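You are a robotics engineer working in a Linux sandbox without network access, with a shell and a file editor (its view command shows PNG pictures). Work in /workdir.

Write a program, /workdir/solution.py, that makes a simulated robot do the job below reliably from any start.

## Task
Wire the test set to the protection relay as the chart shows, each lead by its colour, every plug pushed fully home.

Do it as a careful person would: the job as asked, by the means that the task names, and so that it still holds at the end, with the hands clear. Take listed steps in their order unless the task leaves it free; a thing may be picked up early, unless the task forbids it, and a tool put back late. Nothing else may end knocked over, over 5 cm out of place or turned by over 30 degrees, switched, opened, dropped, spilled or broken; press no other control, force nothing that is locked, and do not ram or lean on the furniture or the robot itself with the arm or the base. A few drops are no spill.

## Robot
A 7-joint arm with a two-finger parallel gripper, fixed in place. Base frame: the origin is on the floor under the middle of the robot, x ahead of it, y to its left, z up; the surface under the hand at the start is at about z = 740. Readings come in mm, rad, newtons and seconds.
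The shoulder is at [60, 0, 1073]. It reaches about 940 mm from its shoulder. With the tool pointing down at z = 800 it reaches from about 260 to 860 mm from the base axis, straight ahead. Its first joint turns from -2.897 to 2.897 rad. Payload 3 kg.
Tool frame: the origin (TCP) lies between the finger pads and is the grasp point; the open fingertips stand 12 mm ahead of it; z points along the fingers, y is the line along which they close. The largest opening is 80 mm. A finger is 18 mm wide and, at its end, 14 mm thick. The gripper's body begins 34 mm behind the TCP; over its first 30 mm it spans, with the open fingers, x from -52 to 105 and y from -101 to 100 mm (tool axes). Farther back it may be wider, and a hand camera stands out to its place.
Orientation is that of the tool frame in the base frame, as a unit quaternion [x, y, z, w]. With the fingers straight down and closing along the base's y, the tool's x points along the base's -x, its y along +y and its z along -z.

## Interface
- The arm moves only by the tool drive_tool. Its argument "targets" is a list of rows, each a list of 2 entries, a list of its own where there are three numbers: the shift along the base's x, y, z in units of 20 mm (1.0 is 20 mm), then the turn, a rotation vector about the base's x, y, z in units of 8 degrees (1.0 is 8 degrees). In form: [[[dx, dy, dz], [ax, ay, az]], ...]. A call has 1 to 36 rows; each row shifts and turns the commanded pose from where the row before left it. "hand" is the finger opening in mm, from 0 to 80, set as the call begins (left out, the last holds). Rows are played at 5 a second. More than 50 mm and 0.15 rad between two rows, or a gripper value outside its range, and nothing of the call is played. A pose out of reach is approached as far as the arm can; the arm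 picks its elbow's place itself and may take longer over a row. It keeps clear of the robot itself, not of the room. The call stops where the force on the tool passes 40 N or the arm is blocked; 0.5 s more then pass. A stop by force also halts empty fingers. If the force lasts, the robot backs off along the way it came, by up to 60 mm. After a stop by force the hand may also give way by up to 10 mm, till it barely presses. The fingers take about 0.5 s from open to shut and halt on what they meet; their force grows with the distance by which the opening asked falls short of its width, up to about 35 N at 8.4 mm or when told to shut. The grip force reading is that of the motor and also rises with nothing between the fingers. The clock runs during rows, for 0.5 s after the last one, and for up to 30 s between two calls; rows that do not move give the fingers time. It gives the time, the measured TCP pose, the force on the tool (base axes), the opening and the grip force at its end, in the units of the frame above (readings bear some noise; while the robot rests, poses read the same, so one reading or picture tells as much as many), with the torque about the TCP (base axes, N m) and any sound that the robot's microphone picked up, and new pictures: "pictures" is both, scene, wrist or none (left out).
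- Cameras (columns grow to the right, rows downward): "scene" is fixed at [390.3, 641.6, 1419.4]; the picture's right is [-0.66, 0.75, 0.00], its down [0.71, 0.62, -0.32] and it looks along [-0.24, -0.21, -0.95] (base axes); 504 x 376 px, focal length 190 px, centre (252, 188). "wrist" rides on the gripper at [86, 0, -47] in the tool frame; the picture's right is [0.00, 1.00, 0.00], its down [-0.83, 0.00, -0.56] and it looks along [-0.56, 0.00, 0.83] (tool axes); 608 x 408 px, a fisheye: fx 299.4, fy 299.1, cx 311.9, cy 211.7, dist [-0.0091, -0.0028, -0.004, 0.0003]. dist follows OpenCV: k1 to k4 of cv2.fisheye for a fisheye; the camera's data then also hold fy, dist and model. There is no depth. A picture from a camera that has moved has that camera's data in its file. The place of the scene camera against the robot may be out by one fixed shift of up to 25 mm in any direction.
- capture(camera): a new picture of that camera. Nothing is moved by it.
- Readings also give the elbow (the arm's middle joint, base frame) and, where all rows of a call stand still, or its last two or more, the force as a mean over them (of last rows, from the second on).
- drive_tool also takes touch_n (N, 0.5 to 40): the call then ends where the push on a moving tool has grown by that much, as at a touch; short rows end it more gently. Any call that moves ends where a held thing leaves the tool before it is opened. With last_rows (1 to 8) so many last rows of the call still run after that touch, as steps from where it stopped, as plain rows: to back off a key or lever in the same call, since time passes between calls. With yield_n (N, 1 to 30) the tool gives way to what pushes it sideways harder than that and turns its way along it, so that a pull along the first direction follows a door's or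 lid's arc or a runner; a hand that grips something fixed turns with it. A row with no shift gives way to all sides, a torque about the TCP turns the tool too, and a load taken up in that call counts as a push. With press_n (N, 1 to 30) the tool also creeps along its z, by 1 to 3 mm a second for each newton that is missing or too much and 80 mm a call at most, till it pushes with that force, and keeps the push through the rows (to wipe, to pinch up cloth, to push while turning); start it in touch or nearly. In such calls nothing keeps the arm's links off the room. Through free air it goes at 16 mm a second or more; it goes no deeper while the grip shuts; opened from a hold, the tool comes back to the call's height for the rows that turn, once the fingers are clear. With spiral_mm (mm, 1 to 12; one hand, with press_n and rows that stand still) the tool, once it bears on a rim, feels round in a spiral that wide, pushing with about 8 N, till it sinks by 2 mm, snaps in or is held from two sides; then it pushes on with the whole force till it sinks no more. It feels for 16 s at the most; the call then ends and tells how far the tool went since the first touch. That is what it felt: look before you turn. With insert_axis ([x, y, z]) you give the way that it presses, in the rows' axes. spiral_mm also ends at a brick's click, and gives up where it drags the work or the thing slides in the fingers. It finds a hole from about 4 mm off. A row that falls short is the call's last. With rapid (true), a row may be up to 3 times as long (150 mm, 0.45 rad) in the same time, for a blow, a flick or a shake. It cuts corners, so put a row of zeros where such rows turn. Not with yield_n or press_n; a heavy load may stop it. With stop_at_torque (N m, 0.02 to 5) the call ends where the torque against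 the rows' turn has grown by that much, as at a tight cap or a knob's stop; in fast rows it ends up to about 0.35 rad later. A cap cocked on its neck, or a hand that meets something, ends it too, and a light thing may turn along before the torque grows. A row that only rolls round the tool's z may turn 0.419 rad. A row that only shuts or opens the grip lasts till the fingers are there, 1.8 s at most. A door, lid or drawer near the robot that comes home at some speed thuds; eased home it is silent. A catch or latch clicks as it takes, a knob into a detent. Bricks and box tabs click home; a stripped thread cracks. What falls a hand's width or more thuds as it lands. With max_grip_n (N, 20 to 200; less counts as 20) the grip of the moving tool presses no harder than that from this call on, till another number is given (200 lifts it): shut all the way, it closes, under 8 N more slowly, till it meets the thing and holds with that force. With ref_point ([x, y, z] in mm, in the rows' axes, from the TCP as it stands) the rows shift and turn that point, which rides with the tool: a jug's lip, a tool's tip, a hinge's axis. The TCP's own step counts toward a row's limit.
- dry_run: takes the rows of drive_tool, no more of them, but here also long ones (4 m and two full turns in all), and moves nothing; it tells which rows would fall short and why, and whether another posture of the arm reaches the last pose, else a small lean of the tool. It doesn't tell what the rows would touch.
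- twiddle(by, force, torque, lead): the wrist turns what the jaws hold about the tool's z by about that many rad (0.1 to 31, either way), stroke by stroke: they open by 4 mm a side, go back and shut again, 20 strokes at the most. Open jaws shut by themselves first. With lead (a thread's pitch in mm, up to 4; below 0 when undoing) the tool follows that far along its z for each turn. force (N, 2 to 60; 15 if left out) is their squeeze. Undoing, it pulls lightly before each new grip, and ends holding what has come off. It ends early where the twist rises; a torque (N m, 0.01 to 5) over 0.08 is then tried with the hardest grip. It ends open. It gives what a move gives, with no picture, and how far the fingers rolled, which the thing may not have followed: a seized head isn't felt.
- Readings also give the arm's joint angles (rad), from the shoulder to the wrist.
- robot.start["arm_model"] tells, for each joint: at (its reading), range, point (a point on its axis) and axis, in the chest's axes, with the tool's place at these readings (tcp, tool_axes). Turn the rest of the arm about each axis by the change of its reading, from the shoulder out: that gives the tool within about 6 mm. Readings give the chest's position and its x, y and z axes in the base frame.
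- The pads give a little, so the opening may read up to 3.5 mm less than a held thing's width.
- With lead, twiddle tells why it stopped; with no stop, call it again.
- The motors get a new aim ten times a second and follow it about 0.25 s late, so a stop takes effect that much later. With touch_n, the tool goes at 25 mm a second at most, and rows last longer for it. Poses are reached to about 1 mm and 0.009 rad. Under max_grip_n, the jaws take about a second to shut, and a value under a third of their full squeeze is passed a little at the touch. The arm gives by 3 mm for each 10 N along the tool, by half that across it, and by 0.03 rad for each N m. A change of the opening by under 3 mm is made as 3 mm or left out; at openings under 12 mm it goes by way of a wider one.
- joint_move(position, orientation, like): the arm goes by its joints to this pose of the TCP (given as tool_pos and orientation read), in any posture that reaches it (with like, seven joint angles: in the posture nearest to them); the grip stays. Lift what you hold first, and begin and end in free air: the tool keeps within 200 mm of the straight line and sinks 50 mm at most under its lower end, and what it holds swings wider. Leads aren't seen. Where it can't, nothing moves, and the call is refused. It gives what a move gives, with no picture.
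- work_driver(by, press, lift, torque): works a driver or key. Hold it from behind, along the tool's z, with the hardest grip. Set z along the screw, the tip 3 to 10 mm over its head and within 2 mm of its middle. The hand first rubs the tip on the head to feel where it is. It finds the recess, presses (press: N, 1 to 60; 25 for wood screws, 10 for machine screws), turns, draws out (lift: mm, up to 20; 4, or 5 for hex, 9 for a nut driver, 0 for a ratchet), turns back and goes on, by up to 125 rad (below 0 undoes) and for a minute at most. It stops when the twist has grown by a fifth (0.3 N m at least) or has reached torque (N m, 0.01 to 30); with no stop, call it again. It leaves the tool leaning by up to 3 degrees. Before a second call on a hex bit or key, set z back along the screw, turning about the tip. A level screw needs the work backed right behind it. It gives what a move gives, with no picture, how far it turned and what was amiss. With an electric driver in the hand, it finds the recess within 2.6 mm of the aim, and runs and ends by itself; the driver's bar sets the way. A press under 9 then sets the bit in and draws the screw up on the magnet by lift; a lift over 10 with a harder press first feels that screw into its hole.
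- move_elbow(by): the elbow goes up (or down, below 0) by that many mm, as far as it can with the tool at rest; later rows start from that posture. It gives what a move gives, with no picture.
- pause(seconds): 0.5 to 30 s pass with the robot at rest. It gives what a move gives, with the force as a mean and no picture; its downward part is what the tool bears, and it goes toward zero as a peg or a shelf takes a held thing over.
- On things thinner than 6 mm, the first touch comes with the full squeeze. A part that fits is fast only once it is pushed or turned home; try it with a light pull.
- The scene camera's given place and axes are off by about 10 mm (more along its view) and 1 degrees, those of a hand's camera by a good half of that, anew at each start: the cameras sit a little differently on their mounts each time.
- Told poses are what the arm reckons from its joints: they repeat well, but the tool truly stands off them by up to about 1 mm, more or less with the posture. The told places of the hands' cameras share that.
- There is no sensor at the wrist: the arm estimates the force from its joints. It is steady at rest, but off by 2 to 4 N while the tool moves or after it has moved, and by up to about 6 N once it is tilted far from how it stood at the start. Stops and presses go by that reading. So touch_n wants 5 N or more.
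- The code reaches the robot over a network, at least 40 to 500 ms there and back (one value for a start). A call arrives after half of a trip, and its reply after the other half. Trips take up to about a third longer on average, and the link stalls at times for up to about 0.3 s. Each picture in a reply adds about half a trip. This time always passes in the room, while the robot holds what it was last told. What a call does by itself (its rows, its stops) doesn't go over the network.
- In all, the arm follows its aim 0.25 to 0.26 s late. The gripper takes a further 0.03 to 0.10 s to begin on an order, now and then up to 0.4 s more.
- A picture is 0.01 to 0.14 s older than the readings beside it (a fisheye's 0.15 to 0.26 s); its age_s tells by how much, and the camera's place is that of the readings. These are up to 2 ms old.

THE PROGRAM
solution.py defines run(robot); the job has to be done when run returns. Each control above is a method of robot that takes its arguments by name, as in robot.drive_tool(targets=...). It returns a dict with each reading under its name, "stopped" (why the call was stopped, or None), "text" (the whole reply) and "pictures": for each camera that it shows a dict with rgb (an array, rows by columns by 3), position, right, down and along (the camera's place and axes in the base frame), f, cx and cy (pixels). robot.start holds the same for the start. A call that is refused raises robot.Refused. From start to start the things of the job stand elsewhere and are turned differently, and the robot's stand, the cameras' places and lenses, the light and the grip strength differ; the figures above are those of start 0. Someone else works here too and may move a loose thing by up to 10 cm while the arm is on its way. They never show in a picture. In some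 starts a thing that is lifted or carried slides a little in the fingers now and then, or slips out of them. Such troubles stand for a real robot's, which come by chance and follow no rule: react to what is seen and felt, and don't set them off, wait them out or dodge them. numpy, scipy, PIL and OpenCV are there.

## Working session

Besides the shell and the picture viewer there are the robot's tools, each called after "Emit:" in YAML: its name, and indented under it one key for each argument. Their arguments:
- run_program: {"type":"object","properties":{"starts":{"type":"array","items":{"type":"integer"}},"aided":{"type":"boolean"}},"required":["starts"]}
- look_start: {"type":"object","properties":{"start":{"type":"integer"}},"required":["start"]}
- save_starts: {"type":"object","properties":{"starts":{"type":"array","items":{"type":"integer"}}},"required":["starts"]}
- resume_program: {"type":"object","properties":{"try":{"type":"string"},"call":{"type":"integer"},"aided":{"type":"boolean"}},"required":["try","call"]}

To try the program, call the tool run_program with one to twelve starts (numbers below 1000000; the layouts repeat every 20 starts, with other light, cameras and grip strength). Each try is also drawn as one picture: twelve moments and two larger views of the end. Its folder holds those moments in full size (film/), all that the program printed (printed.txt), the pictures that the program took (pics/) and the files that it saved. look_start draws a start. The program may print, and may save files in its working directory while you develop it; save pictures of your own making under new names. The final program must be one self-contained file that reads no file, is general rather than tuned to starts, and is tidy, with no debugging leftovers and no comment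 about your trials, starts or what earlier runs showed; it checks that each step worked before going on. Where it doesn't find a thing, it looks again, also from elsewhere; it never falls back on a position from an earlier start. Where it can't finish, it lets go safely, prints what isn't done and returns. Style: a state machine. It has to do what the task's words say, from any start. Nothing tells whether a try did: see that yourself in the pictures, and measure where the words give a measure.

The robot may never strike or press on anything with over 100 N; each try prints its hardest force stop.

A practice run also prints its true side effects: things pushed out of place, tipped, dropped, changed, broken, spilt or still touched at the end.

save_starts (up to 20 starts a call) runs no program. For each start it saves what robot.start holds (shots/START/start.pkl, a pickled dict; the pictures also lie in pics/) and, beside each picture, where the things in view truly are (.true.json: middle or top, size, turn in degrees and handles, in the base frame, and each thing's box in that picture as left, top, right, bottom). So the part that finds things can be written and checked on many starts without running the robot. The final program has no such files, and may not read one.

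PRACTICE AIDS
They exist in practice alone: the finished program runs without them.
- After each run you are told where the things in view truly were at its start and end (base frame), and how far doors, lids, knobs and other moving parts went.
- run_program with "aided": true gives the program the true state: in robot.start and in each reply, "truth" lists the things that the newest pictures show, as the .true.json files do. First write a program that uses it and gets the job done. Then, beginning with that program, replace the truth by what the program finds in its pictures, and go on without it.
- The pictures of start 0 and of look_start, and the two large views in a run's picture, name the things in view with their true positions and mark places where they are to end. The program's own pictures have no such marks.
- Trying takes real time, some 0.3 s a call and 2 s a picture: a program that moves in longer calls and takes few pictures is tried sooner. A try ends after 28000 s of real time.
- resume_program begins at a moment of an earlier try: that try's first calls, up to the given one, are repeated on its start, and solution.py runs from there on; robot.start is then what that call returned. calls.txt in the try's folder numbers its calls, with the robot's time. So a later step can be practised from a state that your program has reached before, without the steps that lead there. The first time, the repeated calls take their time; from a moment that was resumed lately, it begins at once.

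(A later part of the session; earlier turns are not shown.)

```bash
cd /workdir && cat src/h_job.py
```

```text
# ---------------------------------------------------------------- the job

TEST_SET, RELAY = 0, 1
CASE_NAMES = ("test set", "relay")
LEADS = range(len(COLOURS))
MAX_STATES = 700
CLEAR_HEIGHT = 110.0    # of the TCP over the bench, at which the fingers are above the cases
CARRY_HEIGHT = 88.0     # of a carried plug over the bench: above the seated ones
PUSHES = (17.0, 23.0, 27.0, 30.0, 30.0)     # N


def note(*words):
    pass


class Wiring:
    """The state machine. Each state is a method that does one step, checks it and returns the next state."""

    def __init__(self, robot):
        self.arm = Arm(robot)
        self.mount = np.zeros(6)
        self.bench = BENCH_Z
        self.cases = None
        self.calibrations = 0
        self.socket_views = []
        self.tops = []              # for each case a view of its top and its place at that time
        self.located = False        # the cases were measured, and nothing has been touched since
        self.sockets = {}           # (colour, case) -> socket index
        self.seated = set()         # (colour, case)
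        self.faults = [0.0] * len(COLOURS)
        self.moves = [0] * len(COLOURS)
        self.patience = 8.0         # faults after which a lead is left until the others are done
        self.failed = []            # places at which a grip came to nothing
        self.doubtful = []          # seated plugs that are to be pressed again
        self.pressed = []           # those that have been
        self.views = []
        self.loose = []
        self.grip = None
        self.goal = None            # (colour, case) of the plug in work
        self.holding = False
        self.held = None            # the held plug's middle and axis in the tool's frame
        self.problem = None

    def run(self):
        state = self.search
        for _ in range(MAX_STATES):
            note(state.__name__)
            state = state()
            if state is None:
                return
        self.problem = "it took too many steps"
        self.finish()

    # ------------------------------------------------------------ looking

    @property
    def middle(self):
        return between(*self.cases)

    def look(self, camera, yaw, tilt, **options):
        """A picture with the camera at this place, which is well above the cases."""
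        axes = hand_axes(yaw, tilt)
        position = camera - axes @ CAMERA_PLACE
        position[:2] *= min(1.0, 790.0 / np.linalg.norm(position[:2]))
        self.rise()
        if self.arm.posture_astray() and min(position[2], self.arm.position[2]) > self.bench + 185:
            self.arm.swing_to(position, axes)
        return View(self.arm.picture_from((position, axes), **options), self.mount)

    def look_down(self, spot, height):
        view = self.look(self.over(spot, height), self.middle.yaw, -15.0)
        view.labels = label_pixels(view, self.cases, (self.arm.position, self.arm.axes), self.arm.gap)
        return view

    def look_at_top(self, case):
        return self.look(case.at(-70.0, 0.0, 245.0), case.yaw, -15.0)

    def over(self, point, height):
        """The place at this height over the bench that lies straight above or below a point."""
        return np.array([point[0], point[1], self.bench + height])

    def rise(self, height=CLEAR_HEIGHT):
        if self.arm.position[2] < self.bench + height - 5:
            self.arm.move((self.over(self.arm.position, height), None), step=30.0)

    def region(self, centre, ahead, left):
        """A grid of points at the height of a lying plug, round a centre."""
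        ahead, left = np.meshgrid(np.arange(*ahead, 2.0), np.arange(*left, 2.0), indexing="ij")
        return Case(centre, self.middle.yaw).at(ahead, left, self.bench + PLUG_HALF - centre[2])

    def clutter(self):
        seated = [self.plug_at_home(end) for end in self.seated]
        return Clutter(self.views, self.loose, seated, self.cases, self.bench, self.failed, self.moves)

    def plug_at_home(self, end):
        return seated_plug(end[0], self.cases[end[1]], self.sockets[end])

    def open_ends(self, colour):
        return [(colour, which) for which in (TEST_SET, RELAY) if (colour, which) not in self.seated]

    def seated_end(self, colour):
        return next((self.plug_at_home(end) for end in self.seated if end[0] == colour), None)

    def partner(self, plug):
        """The other plug of the same lead, if it is known."""
        return self.seated_end(plug.colour) or next((p for p in self.loose if p.colour == plug.colour and p is not plug), None)

    def fault(self, colour, what, weight=1.0):
        self.faults[colour] += weight
        print(f"{COLOURS[colour]} lead: {what}")

    # ------------------------------------------------------------ getting to know the bench

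    def search(self):
        """Find both instruments, from the start's picture or by looking round."""
        test_set = find_test_set(View(self.arm.reply["pictures"]["wrist"], self.mount))
        start = bearing(self.arm.position)
        for reach, yaw in product((360.0, 460.0), sorted(range(-80, 81, 40), key=lambda y: abs(y - start))):
            if test_set is None:
                test_set = find_test_set(self.look(self.over(reach * heading(yaw), 290.0), yaw, 15.0, hand=80))
            if test_set is not None:
                for left in (-140.0, -280.0, 140.0):
                    view = self.look(test_set.at(-220.0, left, 200.0), test_set.yaw, 12.0, hand=80)
                    test_set = find_test_set(view) or test_set
                    relay = find_relay(view, test_set)
                    if relay is not None:
                        self.cases = [test_set, relay]
                        return self.calibrate
                test_set = None
        self.problem = "the test set and the relay were not found"
        return self.finish

    def calibrate(self):
        """See the sockets with the hand turned in several ways; that gives their places and the camera's."""
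        self.calibrations += 1
        self.socket_views = []
        for which, left, turn, tilt in ((0, -70, 30, 28), (0, 70, -30, 5), (1, 0, 0, 30), (1, 70, -30, 10), (1, -70, 30, 0)):
            camera = self.cases[which].at(-130.0 - 10 * self.calibrations, left, 105.0 if tilt > 20 else 135.0)
            self.socket_views.append(self.look(camera, self.cases[which].yaw + turn, tilt))
        mount, cases, error = calibrate(self.socket_views, self.cases, self.mount)
        note(mount.round(2), error)
        if error < 0.8:
            self.mount, self.cases = mount, cases
            self.bench = cases[0].centre[2] - SOCKET_HEIGHT
            self.tops = [(self.look_at_top(case), case) for case in cases]
            return self.read_chart
        if self.calibrations < 4:
            return self.search
        self.problem = "the sockets could not be measured"
        return self.finish

    def read_chart(self):
        """The chart names a relay terminal for each colour; on the test set a lead goes to the ring of its colour."""
        middle, relay = self.middle, self.cases[RELAY]
        numerals = relay_numerals(self.socket_views[2], relay)
        for ahead, left in ((-50, 0), (-90, 0), (-50, -80), (-50, 80), (-130, 0)):
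            view = self.look(middle.at(ahead, left, 220.0), middle.yaw, 45.0)
            terminals = match_numerals(chart_numerals(view, middle.yaw), numerals)
            if terminals is not None:
                for colour, terminal in enumerate(terminals):
                    self.sockets[colour, TEST_SET], self.sockets[colour, RELAY] = colour, terminal
                print("chart:", ", ".join(f"{name} to {t + 1}" for name, t in zip(COLOURS, terminals)))
                return self.touch_bench
            numerals = relay_numerals(self.look(relay.at(-150.0 + ahead / 5, left / 4, 105.0), relay.yaw, 30.0), relay)
        self.problem = "the chart could not be read"
        return self.finish

    def touch_bench(self):
        """Feel the bench at a bare spot: that fixes all heights better than the pictures can."""
        middle = self.middle
        self.arm.set_gap(0)
        self.views = [self.look_down(middle.at(-190.0, left, 0.0), 270.0) for left in (-130.0, 130.0)]
        spots = self.region(middle.centre, (-220, -110), (-310, 340))
        bare = (steep_labels(self.views, spots - 4 * UP) == BARE).any(0)
        room = cv2.distanceTransform(np.pad(bare, 1).astype(np.uint8), cv2.DIST_L2, 3)[1:-1, 1:-1]
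        spot = self.over(spots[np.unravel_index(room.argmax(), room.shape)], fingertip_drop(TILT))
        axes = hand_axes(middle.yaw, TILT)
        if self.come_down(spot + 12 * UP, axes, 0.0) < 4:
            self.arm.move((spot - 6 * UP, axes), step=2.0, touch_n=6)
        felt = self.arm.position[2] - fingertip_drop(TILT)
        note(f"bench seen {self.bench:.1f} felt {felt:.1f}", self.arm.reply["contact_force"])
        if self.arm.stopped and abs(felt - self.bench) < 4:
            self.bench = felt
            tops = [view for view, _ in self.tops]
            self.mount, self.cases, _ = calibrate(self.socket_views + tops + self.views, self.cases, self.mount, felt)
            self.tops = list(zip(tops, self.cases))
        self.rise()
        return self.survey

    def relocate(self):
        """Find both cases again by the look of their tops: they are not fixed to the bench."""
        self.cases = list(self.cases)
        for which, top in enumerate(self.tops):
            for _ in range(3):
                before = self.cases[which]
                self.cases[which] = find_again(self.look_at_top(before), before, *top) or before
                note(which, top[1].local(self.cases[which].centre).round(1), round(self.cases[which].yaw - top[1].yaw, 1))
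                if np.abs(self.cases[which].corners() - before.corners()).max() < 6:
                    break
        self.located = True
        return self.survey

    # ------------------------------------------------------------ choosing the next plug

    def survey(self):
        """Look over the bench for the loose plugs, and check that the cases stand where they did."""
        wanted = [c for c in LEADS if self.open_ends(c) and self.faults[c] < self.patience]
        if not wanted:
            return self.inspect if self.located else self.relocate
        middle = self.middle
        region = self.region(middle.centre, (-WORK_DEPTH, CASE_DEPTH), (-WORK_HALF_WIDTH, WORK_HALF_WIDTH))
        first = [(-160, 260), (-195, 0), (-240, -240)][::1 if middle.local(self.arm.position)[1] > 0 else -1]
        aside = 25.0 * heading(137.0 * sum(self.faults))
        self.views = []
        for places in (first, [(-130, -130), (-300, 130)], [(-70, 380), (-110, 130), (-320, -130), (-100, -360)]):
            self.views += [self.look_down(middle.at(ahead, left, 0.0) + aside * (places is not first), 270.0)
                           for ahead, left in places]
            if places is first and not self.located and self.cases_moved():
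                return self.relocate
            self.loose = [plug for c in wanted for plug in find_plugs(self.views, c, region, len(self.open_ends(c)))]
            if len(self.loose) == sum(len(self.open_ends(c)) for c in wanted):
                break
        self.loose += self.hidden_plugs(wanted)
        if self.loose:
            return self.choose
        for colour in wanted:
            self.fault(colour, "it is not to be seen", 3.0)
        return self.survey

    def cases_moved(self):
        for which, case in enumerate(self.cases):
            free = [index for end, index in self.sockets.items() if end[1] == which and end not in self.seated]
            if free and has_moved(self.views, case, free, which == TEST_SET):
                return True
        return False

    def hidden_plugs(self, colours):
        """A plug that cannot be seen is taken to lie where its cord is lost from sight."""
        hidden = []
        for colour in colours:
            known = [plug for plug in self.loose + [self.seated_end(colour)] if plug and plug.colour == colour]
            if len(known) == 1:
                cord = trace_cord(self.views, known[0], self.bench, CORD_LENGTH)
                way = bearing(cord[-1] - cord[max(len(cord) - 6, 0)])
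                hidden.append(Plug(colour, cord[-1] + (CORD_LENGTH + 35 - CORD_STEP * len(cord)) * heading(way), way))
        return hidden

    def choose(self):
        """Go on with a lead that is begun, or take up the next; pick the plug to take and the socket that it goes to."""
        note(" ".join(f"{COLOURS[p.colour]}({self.middle.local(p.centre)[0]:.0f},{self.middle.local(p.centre)[1]:.0f},{wrap(p.yaw - self.middle.yaw):.0f},{p.match:.2f})" for p in self.loose))
        begun = [plug.colour for plug in self.loose if len(self.open_ends(plug.colour)) == 1]
        if begun:
            colour = min(begun, key=lambda c: self.faults[c] // 4)
        else:
            drapes = [Drape([self.plug_at_home((c, which)) for which in (TEST_SET, RELAY)], self.middle) for c in LEADS]
            colour = next_lead(self.loose, drapes, [c for c in LEADS if not self.open_ends(c)], self.covered_leads())
        clutter = self.clutter()
        plugs = [plug for plug in self.loose if plug.colour == colour]
        choices = []
        for plug in plugs:
            for grip, end in product(clutter.grips(plug, self.partner(plug))[:1], self.open_ends(colour)):
                trouble = sum(second_trouble(plug, self.plug_at_home(end), other) for other in plugs if other is not plug)
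                choices.append((grip.cost + trouble, grip, end))
        if not choices:
            self.fault(colour, "no place was found at which it can be taken", 3.0)
            return self.survey
        _, self.grip, self.goal = min(choices, key=lambda choice: choice[0])
        return self.look_closely

    def covered_leads(self):
        """covered[a, b]: lead b lies on lead a, and nearer to a's plugs than a lies on b, if it does."""
        first = np.full((len(COLOURS), len(COLOURS)), np.inf)
        for plug in self.loose:
            if plug.match > 0:
                cord = trace_cord(self.views, plug, self.bench, 220.0)
                for upper, along in covers(self.views, plug.colour, cord).items():
                    first[plug.colour, upper] = min(first[plug.colour, upper], along)
        return first < first.T

    def look_closely(self):
        """From straight above: measure the chosen plug and what lies round it."""
        seen, spot = self.grip.plug, self.grip.point
        view = self.look_down(spot, 190.0)
        self.views.append(view)
        plug, measured = seen, seen.match > 0 and np.linalg.norm(seen.centre - spot) < 90
        if measured:
            plug = settle_plug(self.views, seen, self.partner(seen), most=4)
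            measured = outline_match([view], plug) > 0.55
            if not measured and not self.grip.on_cord:
                self.fault(seen.colour, "its plug is not where it was seen")
                self.failed.append(spot)
                return self.survey
            self.loose = [plug if other is seen else other for other in self.loose]
        grips = [grip for grip in self.clutter().grips(plug, self.partner(plug))
                 if (measured or grip.on_cord) and np.linalg.norm(grip.point - spot) < 120]
        if not grips:
            self.fault(seen.colour, "there is no room for the hand at its plug")
            self.failed.append(spot)
            return self.survey
        self.grip = grips[0]
        g = self.grip
        note(COLOURS[plug.colour], self.goal, self.middle.local(plug.centre).round(1), f"yaw {wrap(plug.yaw - self.middle.yaw):.0f} pitch {plug.pitch:.0f} match {plug.match:.2f}",
             f"along {g.along} skew {wrap(g.yaw - plug.yaw):.0f} tilt {g.tilt} gap {g.gap:.0f} cost {g.cost:.1f} pull {g.pull_back:.0f}")
        return self.grasp

    # ------------------------------------------------------------ handling a plug

    def come_down(self, position, axes, gap):
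        """Lower the open fingers gently to a pose. Gives how far above it they stopped."""
        self.arm.move((self.over(position, CLEAR_HEIGHT), axes), hand=gap)
        if not self.arm.stopped:
            self.arm.move((position, axes), step=5.0, touch_n=8)
        return float(np.linalg.norm(self.arm.position - position))

    def withdraw(self):
        """Leave upward and toward the cases, so that a wired cord round a finger slackens and falls off.

        There the fingers open wide, which drops a cord that lies between them. If something holds on all the same,
        the hand gives way to it and tries again from a little aside.
        """
        arm, middle = self.arm, self.middle
        self.located = False
        for attempt, aside in enumerate(((0.0, 0.0), (-40.0, 0.0), (0.0, 40.0), (0.0, -80.0), (-40.0, 40.0), (0.0, 0.0))):
            ahead, left, _ = middle.local(arm.position)
            near, height = middle.at(max(ahead, -80.0), left, 0.0), arm.position[2] - self.bench
            limit = 10 + 2 * attempt
            arm.move((self.over(arm.position, max(height, 70.0)), None),
                     (self.over(near, max(height, CLEAR_HEIGHT + 10)), None), step=15.0, touch_n=limit)
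            if not arm.stopped:
                arm.set_gap(80)
                arm.move((self.over(near, 210.0), None), step=15.0, touch_n=limit)
                if not arm.stopped:
                    return
            note("hooked", (arm.force @ middle.axes).round(1), middle.local(arm.position).round(), arm.reply["stopped"][:70])
            slack, height = arm.position + np.clip(3 * arm.force, -25, 25), arm.position[2] - self.bench
            if height < 68:
                arm.move((self.over((2 * arm.position + slack) / 3, height), None), step=3.0, touch_n=limit)
            else:
                slack = self.over(slack + middle.axes[:, :2] @ aside, min(height, CLEAR_HEIGHT))
                arm.move((slack, None), step=10.0, touch_n=limit, hand=20)

    def grasp(self):
        """Come down round the plug or its cord, shut, and check the width of what is held."""
        arm, grip, plug = self.arm, self.grip, self.grip.plug
        short = self.come_down(grip.position, grip.axes, grip.gap)
        note("short", round(short, 1), "gap", arm.gap, arm.reply["contact_force"])
        if short > 5.5:
            self.fault(plug.colour, "the hand met something on its way down")
            self.failed.append(grip.point)
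            self.withdraw()
            return self.survey
        arm.set_gap(0)
        note("shut", arm.gap)
        if not grip.widths[0] < arm.gap < grip.widths[1]:
            self.fault(plug.colour, f"the fingers shut to {arm.gap:.0f} mm, not on the lead alone")
            self.failed.append(grip.point)
            return self.let_go
        self.holding = True
        if not grip.direct:
            return self.put_down
        # Heights are seen less well than places, so a plug that seems barely raised is taken to lie flat.
        trust = 0.0 if plug.centre[2] < self.bench + PLUG_HALF + 1.8 and abs(plug.pitch) < 3 else 0.7
        pinch = grip.point - (1 - trust) * (grip.point[2] - self.bench - PLUG_HALF) * UP
        way = frame(grip.yaw, trust * plug.pitch)[:, 0]
        self.held = ((pinch - grip.along * way - arm.position) @ arm.axes * [1, 0, 1], way @ arm.axes)
        return self.carry

    def pose_for(self, centre, yaw):
        """The tool's pose that brings the held plug's middle to this place, the plug level if the hand can lean so."""
        middle, way = self.held
        axes = hand_axes(yaw, np.clip(np.degrees(np.arctan2(way[2], -way[0])), *SEATING_TILTS))
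        return centre - axes @ middle, axes

    def allowed_pull(self):
        """How hard the held lead may be pulled (N): gently at first, harder once it has been caught."""
        return min(11.0 + 1.5 * self.faults[self.grip.plug.colour], 22.0)

    def lift(self, height):
        """Draw the held plug out from under cords. Gives the poses that then take it up and away from the cases."""
        arm, grip, middle = self.arm, self.grip, self.middle
        if grip.pull_back:
            raised = arm.position + 6 * UP
            arm.move((raised, None), (raised - grip.pull_back * heading(grip.plug.yaw), None), step=6.0, touch_n=10)
            grip.pull_back = 0.0
        position = self.over(arm.position, height)
        too_near = middle.local(position)[0] + 85
        return [(position, None)] + [(position - too_near * middle.axes[:, 0], None)] * bool(too_near > 0)

    def overhead(self, position, tether):
        """The place above this one at which a lead that is seated at one end hangs free of the bench, yet is not taut."""
        span = np.linalg.norm((position - tether.centre)[:2])
        height = SOCKET_HEIGHT + np.sqrt(max((CORD_LENGTH - 75) ** 2 - span ** 2, 0.0))
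        return self.over(position, np.clip(height, position[2] - self.bench, 320.0))

    def carry(self):
        """Bring the plug over the seated ones and down in front of its socket.

        A lead's second plug goes high, so that its cord is lifted over the other leads and does not sweep them along.
        """
        arm, home = self.arm, self.plug_at_home(self.goal)
        above = self.pose_for(home.at(-45.0) + (CARRY_HEIGHT - SOCKET_HEIGHT) * UP, home.yaw)
        height, tether, arrived = above[0][2] - self.bench, self.seated_end(home.colour), False
        if tether is not None and self.faults[home.colour] < 2:
            start = self.lift(height)
            high = [(self.overhead(position, tether), above[1]) for position in (start[-1][0], above[0])]
            arrived = arm.move(*start, *high, above, step=20.0, touch_n=9)
            note("high", arrived, self.middle.local(arm.position).round(), arm.reply["contact_force"])
        arrived = ((arrived or arm.move(*self.lift(height), above, step=20.0, touch_n=self.allowed_pull()))
                   and arm.move(self.pose_for(home.at(-27.0), home.yaw), step=5.0, touch_n=12))
        note("gap", arm.gap, arm.reply["contact_force"])
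        if arm.gap < self.grip.widths[0]:
            self.fault(home.colour, "the plug slipped in the fingers")
            return self.put_down if arm.gap > 1.2 else self.let_go
        if not arrived:
            self.fault(home.colour, "the plug could not be brought to its socket")
            return self.put_down
        return self.insert

    def push_home(self, goal, way):
        """Push harder by steps, as a needlessly hard push slides the case. True once the plug snaps in.

        goal: the TCP's place at which it would be home.
        """
        for force in PUSHES:
            if not -16 < (self.arm.position - goal) @ way < 7:
                break
            if self.arm.push(way, force):
                note("force", force)
                return True
        return False

    def insert(self):
        """Feel the plug into its socket and push it until it snaps home."""
        arm, home = self.arm, self.plug_at_home(self.goal)
        goal, axes = self.pose_for(home.centre, home.yaw)
        way = heading(home.yaw)
        arm.move((goal, axes), step=4.0, touch_n=6)
        first = (arm.position - goal) @ home.axes
        snapped = arm.heard("snap")
        if (arm.position - goal) @ way < -14:
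            snapped = arm.push(way, PUSHES[0], spiral_mm=6) or snapped
        snapped = snapped or self.push_home(goal, way)
        depth = (arm.position - goal) @ way
        note("touch", first.round(1), "end", ((arm.position - goal) @ home.axes).round(1), "snap", snapped, "gap", arm.gap, arm.reply["contact_force"])
        if snapped and depth > -13:
            self.seated.add(self.goal)
            self.moves[home.colour], self.failed = 0, []
            return self.let_go
        self.fault(home.colour, "the plug did not go home")
        arm.move((arm.position - max(depth + 34, 10) * way, None), step=5.0)
        return self.put_down

    def put_down(self):
        """Lay the held plug on a free spot, or drag it there by its cord."""
        arm, grip = self.arm, self.grip
        colour = grip.plug.colour
        target, yaw = self.clutter().resting_place(grip, arm.position, self.partner(grip.plug))
        note("to", self.middle.local(target).round(), round(yaw - self.middle.yaw))
        axes = hand_axes(yaw, grip.tilt)
        lowest = self.bench + 1.5 + fingertip_drop(grip.tilt)
        position = target + axes[:, 2] * (lowest - target[2]) / axes[2, 2]
        if grip.on_cord:
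            arm.move((arm.position + 15 * UP, None), ((arm.position + position) / 2 + 40 * UP, axes),
                     (position + 15 * UP, axes), step=10.0, touch_n=self.allowed_pull())
        else:
            short_hop = arm.position[2] < self.bench + 40 and np.linalg.norm(position - arm.position) < 100
            height = 55.0 if short_hop else CARRY_HEIGHT
            arm.move(*self.lift(height), (self.over(position, height), axes),
                     (position + 25 * UP, axes), step=15.0, touch_n=self.allowed_pull())
        note("left", (arm.position - position).round(), arm.gap, arm.reply["contact_force"])
        if grip.on_cord and arm.stopped and np.linalg.norm((arm.position - position)[:2]) > 40:
            self.fault(colour, "its cord could not be drawn away")
            self.failed.append(grip.point)
        slack = arm.position + np.clip(1.5 * arm.force, -14, 14)
        arm.move((self.over(slack, lowest - self.bench), None), step=5.0, touch_n=6)
        self.moves[colour] += 1
        self.faults[colour] += 0.5 * (self.moves[colour] > 3)
        return self.let_go

    def let_go(self):
        """Open the fingers, draw them back from a panel that they are close to, and leave."""
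        arm = self.arm
        arm.set_gap(max(arm.gap + 9.5, 14.0))
        self.holding = False
        for case in self.cases:
            if case.distance(arm.position) < 20:
                arm.move((arm.position - (24 - case.distance(arm.position)) * heading(case.yaw), None), step=4.0, touch_n=10)
        self.withdraw()
        return self.survey

    # ------------------------------------------------------------ the end

    def inspect(self):
        """Look along both rows from above, and note the plugs that are not plainly home."""
        self.doubtful = []
        for which, case in enumerate(self.cases):
            views = [self.look_down(case.at(-50.0, left, 0.0), 200.0) for left in (55.0, -55.0)]
            for end in sorted(end for end in self.seated if end[1] == which):
                home = self.plug_at_home(end)
                fit = fit_plug(views, home, np.array([[*home.axes[:, 0], 0, 0], [*home.axes[:, 1], 0, 0]]), [0.05, 0.5])
                out = (home.centre - fit.centre) @ home.axes[:, 0]
                note(end, round(out, 1), round(fit.match, 2))
                most_out, least_match = ((1.5, 0.7), (4.0, 0.3), (np.inf, 0.0))[min(self.pressed.count(end), 2)]
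                if out > most_out or fit.match < least_match:
                    self.doubtful.append((end, float(np.clip(out, 0.0, 6.0))))
        return self.press

    def press(self):
        """Take hold of a doubtful plug in its socket and push it home; if it is not there, it is loose again."""
        if not self.doubtful:
            return self.review if self.located else self.relocate
        arm = self.arm
        end, out = self.doubtful.pop()
        self.pressed.append(end)
        home = self.plug_at_home(end)
        position = home.at(-12.0 - out / 2) + (fingertip_drop(TILT) - PLUG_HALF + 0.8) * UP
        short = self.come_down(position, hand_axes(home.yaw, TILT), 21.0)
        if short < 6:
            arm.set_gap(0)
            if arm.gap > 9:
                snapped = self.push_home(position + (out - 3) * heading(home.yaw), heading(home.yaw))
                note("pressed", end, snapped, ((arm.position - position) @ home.axes).round(1))
            else:
                self.fault(end[0], "its plug has come out again")
                self.seated.remove(end)
                self.pressed = [other for other in self.pressed if other != end]
        self.let_go()
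        return self.press

    def review(self):
        """Go back to the leads that are not done, unless they have failed too often."""
        self.patience = 20.0
        if any(self.open_ends(c) and self.faults[c] < self.patience for c in LEADS):
            self.failed = []
            return self.survey
        return self.finish

    def finish(self):
        """Leave the hand empty and clear of the work, and say what is not done."""
        if self.holding:
            self.put_down()
            self.let_go()
        self.rise(250.0)
        missing = [f"{name} lead at the {CASE_NAMES[which]}" for colour, name in enumerate(COLOURS)
                   for which in (TEST_SET, RELAY) if (colour, which) not in self.seated]
        if missing:
            print("Not done:", "; ".join(missing) + (f" ({self.problem})" if self.problem else ""))
        else:
            print("All six leads are wired as the chart shows, every plug home.")
        return None


def run(robot):
    Wiring(robot).run()
```

```bash
cd /workdir && sh my/build.sh && cat src/g_arm.py src/z_dev.py
```

```text
# ---------------------------------------------------------------- the arm

STILL = [[0.0, 0.0, 0.0], [0.0, 0.0, 0.0]]


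class Arm:
    """Straight moves of the tool through given poses, and the newest readings."""

    def __init__(self, robot):
        self.robot = robot
        self.reply = robot.start

    @property
    def position(self):
        return np.array(self.reply["tool_pos"], float)

    @property
    def axes(self):
        return Rotation.from_quat(self.reply["orientation"]).as_matrix()

    @property
    def gap(self):
        return self.reply["finger_gap"]

    @property
    def force(self):
        return np.array(self.reply["contact_force"], float)

    @property
    def stopped(self):
        return bool(self.reply["stopped"])

    def drive(self, rows, **options):
        self.reply = self.robot.drive_tool(targets=rows, **options)
        return not self.stopped

    def rows_to(self, poses, step):
        position, axes, rows = self.position, self.axes, []
        for goal, goal_axes in poses:
            goal_axes = axes if goal_axes is None else goal_axes
            shift = goal - position
            turn = Rotation.from_matrix(goal_axes @ axes.T).as_rotvec(degrees=True)
            count = int(np.ceil(max(np.linalg.norm(shift) / step, np.linalg.norm(turn) / 7.5, 1)))
            rows += [[(shift / count / 20).tolist(), (turn / count / 8).tolist()]] * count
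            position, axes = goal, goal_axes
        return rows

    def move(self, *poses, step=40.0, settle=0, **options):
        """Go through the poses (position, axes or None) at step mm a row. True if the tool got there."""
        rows = self.rows_to(poses, step) + [STILL] * settle
        while len(rows) > 36:
            if not self.drive(rows[:30], **{k: v for k, v in options.items() if k != "pictures"}):
                return False
            rows = rows[30:]
        return self.drive(rows, **options) and np.linalg.norm(self.position - poses[-1][0]) < 4

    def swing_to(self, position, axes):
        """Go by the joints, in free air, into the posture with the elbow up."""
        turn = np.radians(bearing(position))
        roll = np.radians(-wrap(bearing(axes[:, 1]) - 90 - bearing(position)))
        try:
            self.reply = self.robot.joint_move(position=position.tolist(), like=[turn, 0.3, 0.0, 2.1, 0.0, 0.7, roll],
                                               orientation=Rotation.from_matrix(axes).as_quat().tolist())
        except self.robot.Refused:
            self.move((position, axes))

    def posture_astray(self):
        """Whether the elbow has swung aside or the wrist has flipped over."""
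        joints = self.reply["joint angles"]
        return abs(joints[2]) > 0.7 or abs(joints[4]) > 1.9 or abs(wrap(np.degrees(joints[0]) - bearing(self.position))) > 40

    def heard(self, sound):
        return any(line.startswith("heard") and sound in line for line in self.reply["text"].splitlines())

    def push(self, way, force, **options):
        """Press along way with this force. True if something snapped in."""
        self.drive([STILL] * 9, press_n=force, insert_axis=way.tolist(), **options)
        return self.heard("snap")

    def set_gap(self, gap):
        self.drive([STILL] * 3, hand=gap)

    def picture_from(self, *poses, **options):
        self.move(*poses, settle=2, pictures="wrist", **options)
        if self.stopped or "wrist" not in (self.reply.get("pictures") or {}):
            self.reply = {**self.reply, **self.robot.capture(camera="wrist")}
        return self.reply["pictures"]["wrist"]


import pickle as _pk, time as _tm, builtins as _bi, os as _os
_LOG=open('notes.txt','w'); _J=[]; _N=[0]; _S=['']; _T0=_tm.time()
def note(*w):
    _LOG.write(f"[{_N[0]} {_J[0].arm.reply.get('t',0):.0f}s] "+' '.join(str(x) for x in w)+'\n'); _LOG.flush()
def print(*w):
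    note('!!',*w); _bi.print(*w)
class _Rob:
    def __init__(s,r): s._r=r
    def __getattr__(s,k):
        f=getattr(s._r,k)
        if k in('start','Refused'): return f
        def g(**kw):
            r=f(**kw); _N[0]+=1
            if r.get('pictures'):
                j=_J[0]; _os.makedirs('rec',exist_ok=True)
                _pk.dump(dict(r=r,mount=j.mount,cases=j.cases and [(c.centre,c.yaw) for c in j.cases],bench=j.bench,held=j.held,goal=j.goal,seated=set(j.seated),state=_J[1]),open(f'rec/{_N[0]:04d}.pkl','wb'))
            _st=[l for l in r['text'].split('\n') if l.startswith('stops so far')]
            if _st and _st[0]!=_S[0]: _S[0]=_st[0]; note('HARD',_st[0],_J[1],{a:b for a,b in kw.items() if a!='targets'},r.get('stopped'),r.get('contact_force'))
            if r.get('stopped') and 'touch_n' not in kw and 'press_n' not in kw: note('STOP',r['stopped'],r['contact_force'])
            for l in r['text'].split('\n'):
                if l.startswith('heard') and 'snap' not in l or 'out of reach' in l: note('TXT',l)
            if r.get('t',0)>1700 or (r.get('stopped') and np.linalg.norm(r['contact_force'])>60): raise SystemExit('dev abort')
            return r
        return g
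_n0=note
def note(*w):
    if len(w)==1 and hasattr(Wiring,str(w[0])): _J[1]=w[0]
    _n0(*w)
def run(robot):
    j=Wiring(_Rob(robot)); _J[:]=[j,'']
    try: j.run()
    except SystemExit as e: _bi.print(e)
    _bi.print('wall',round(_tm.time()-_T0))
```

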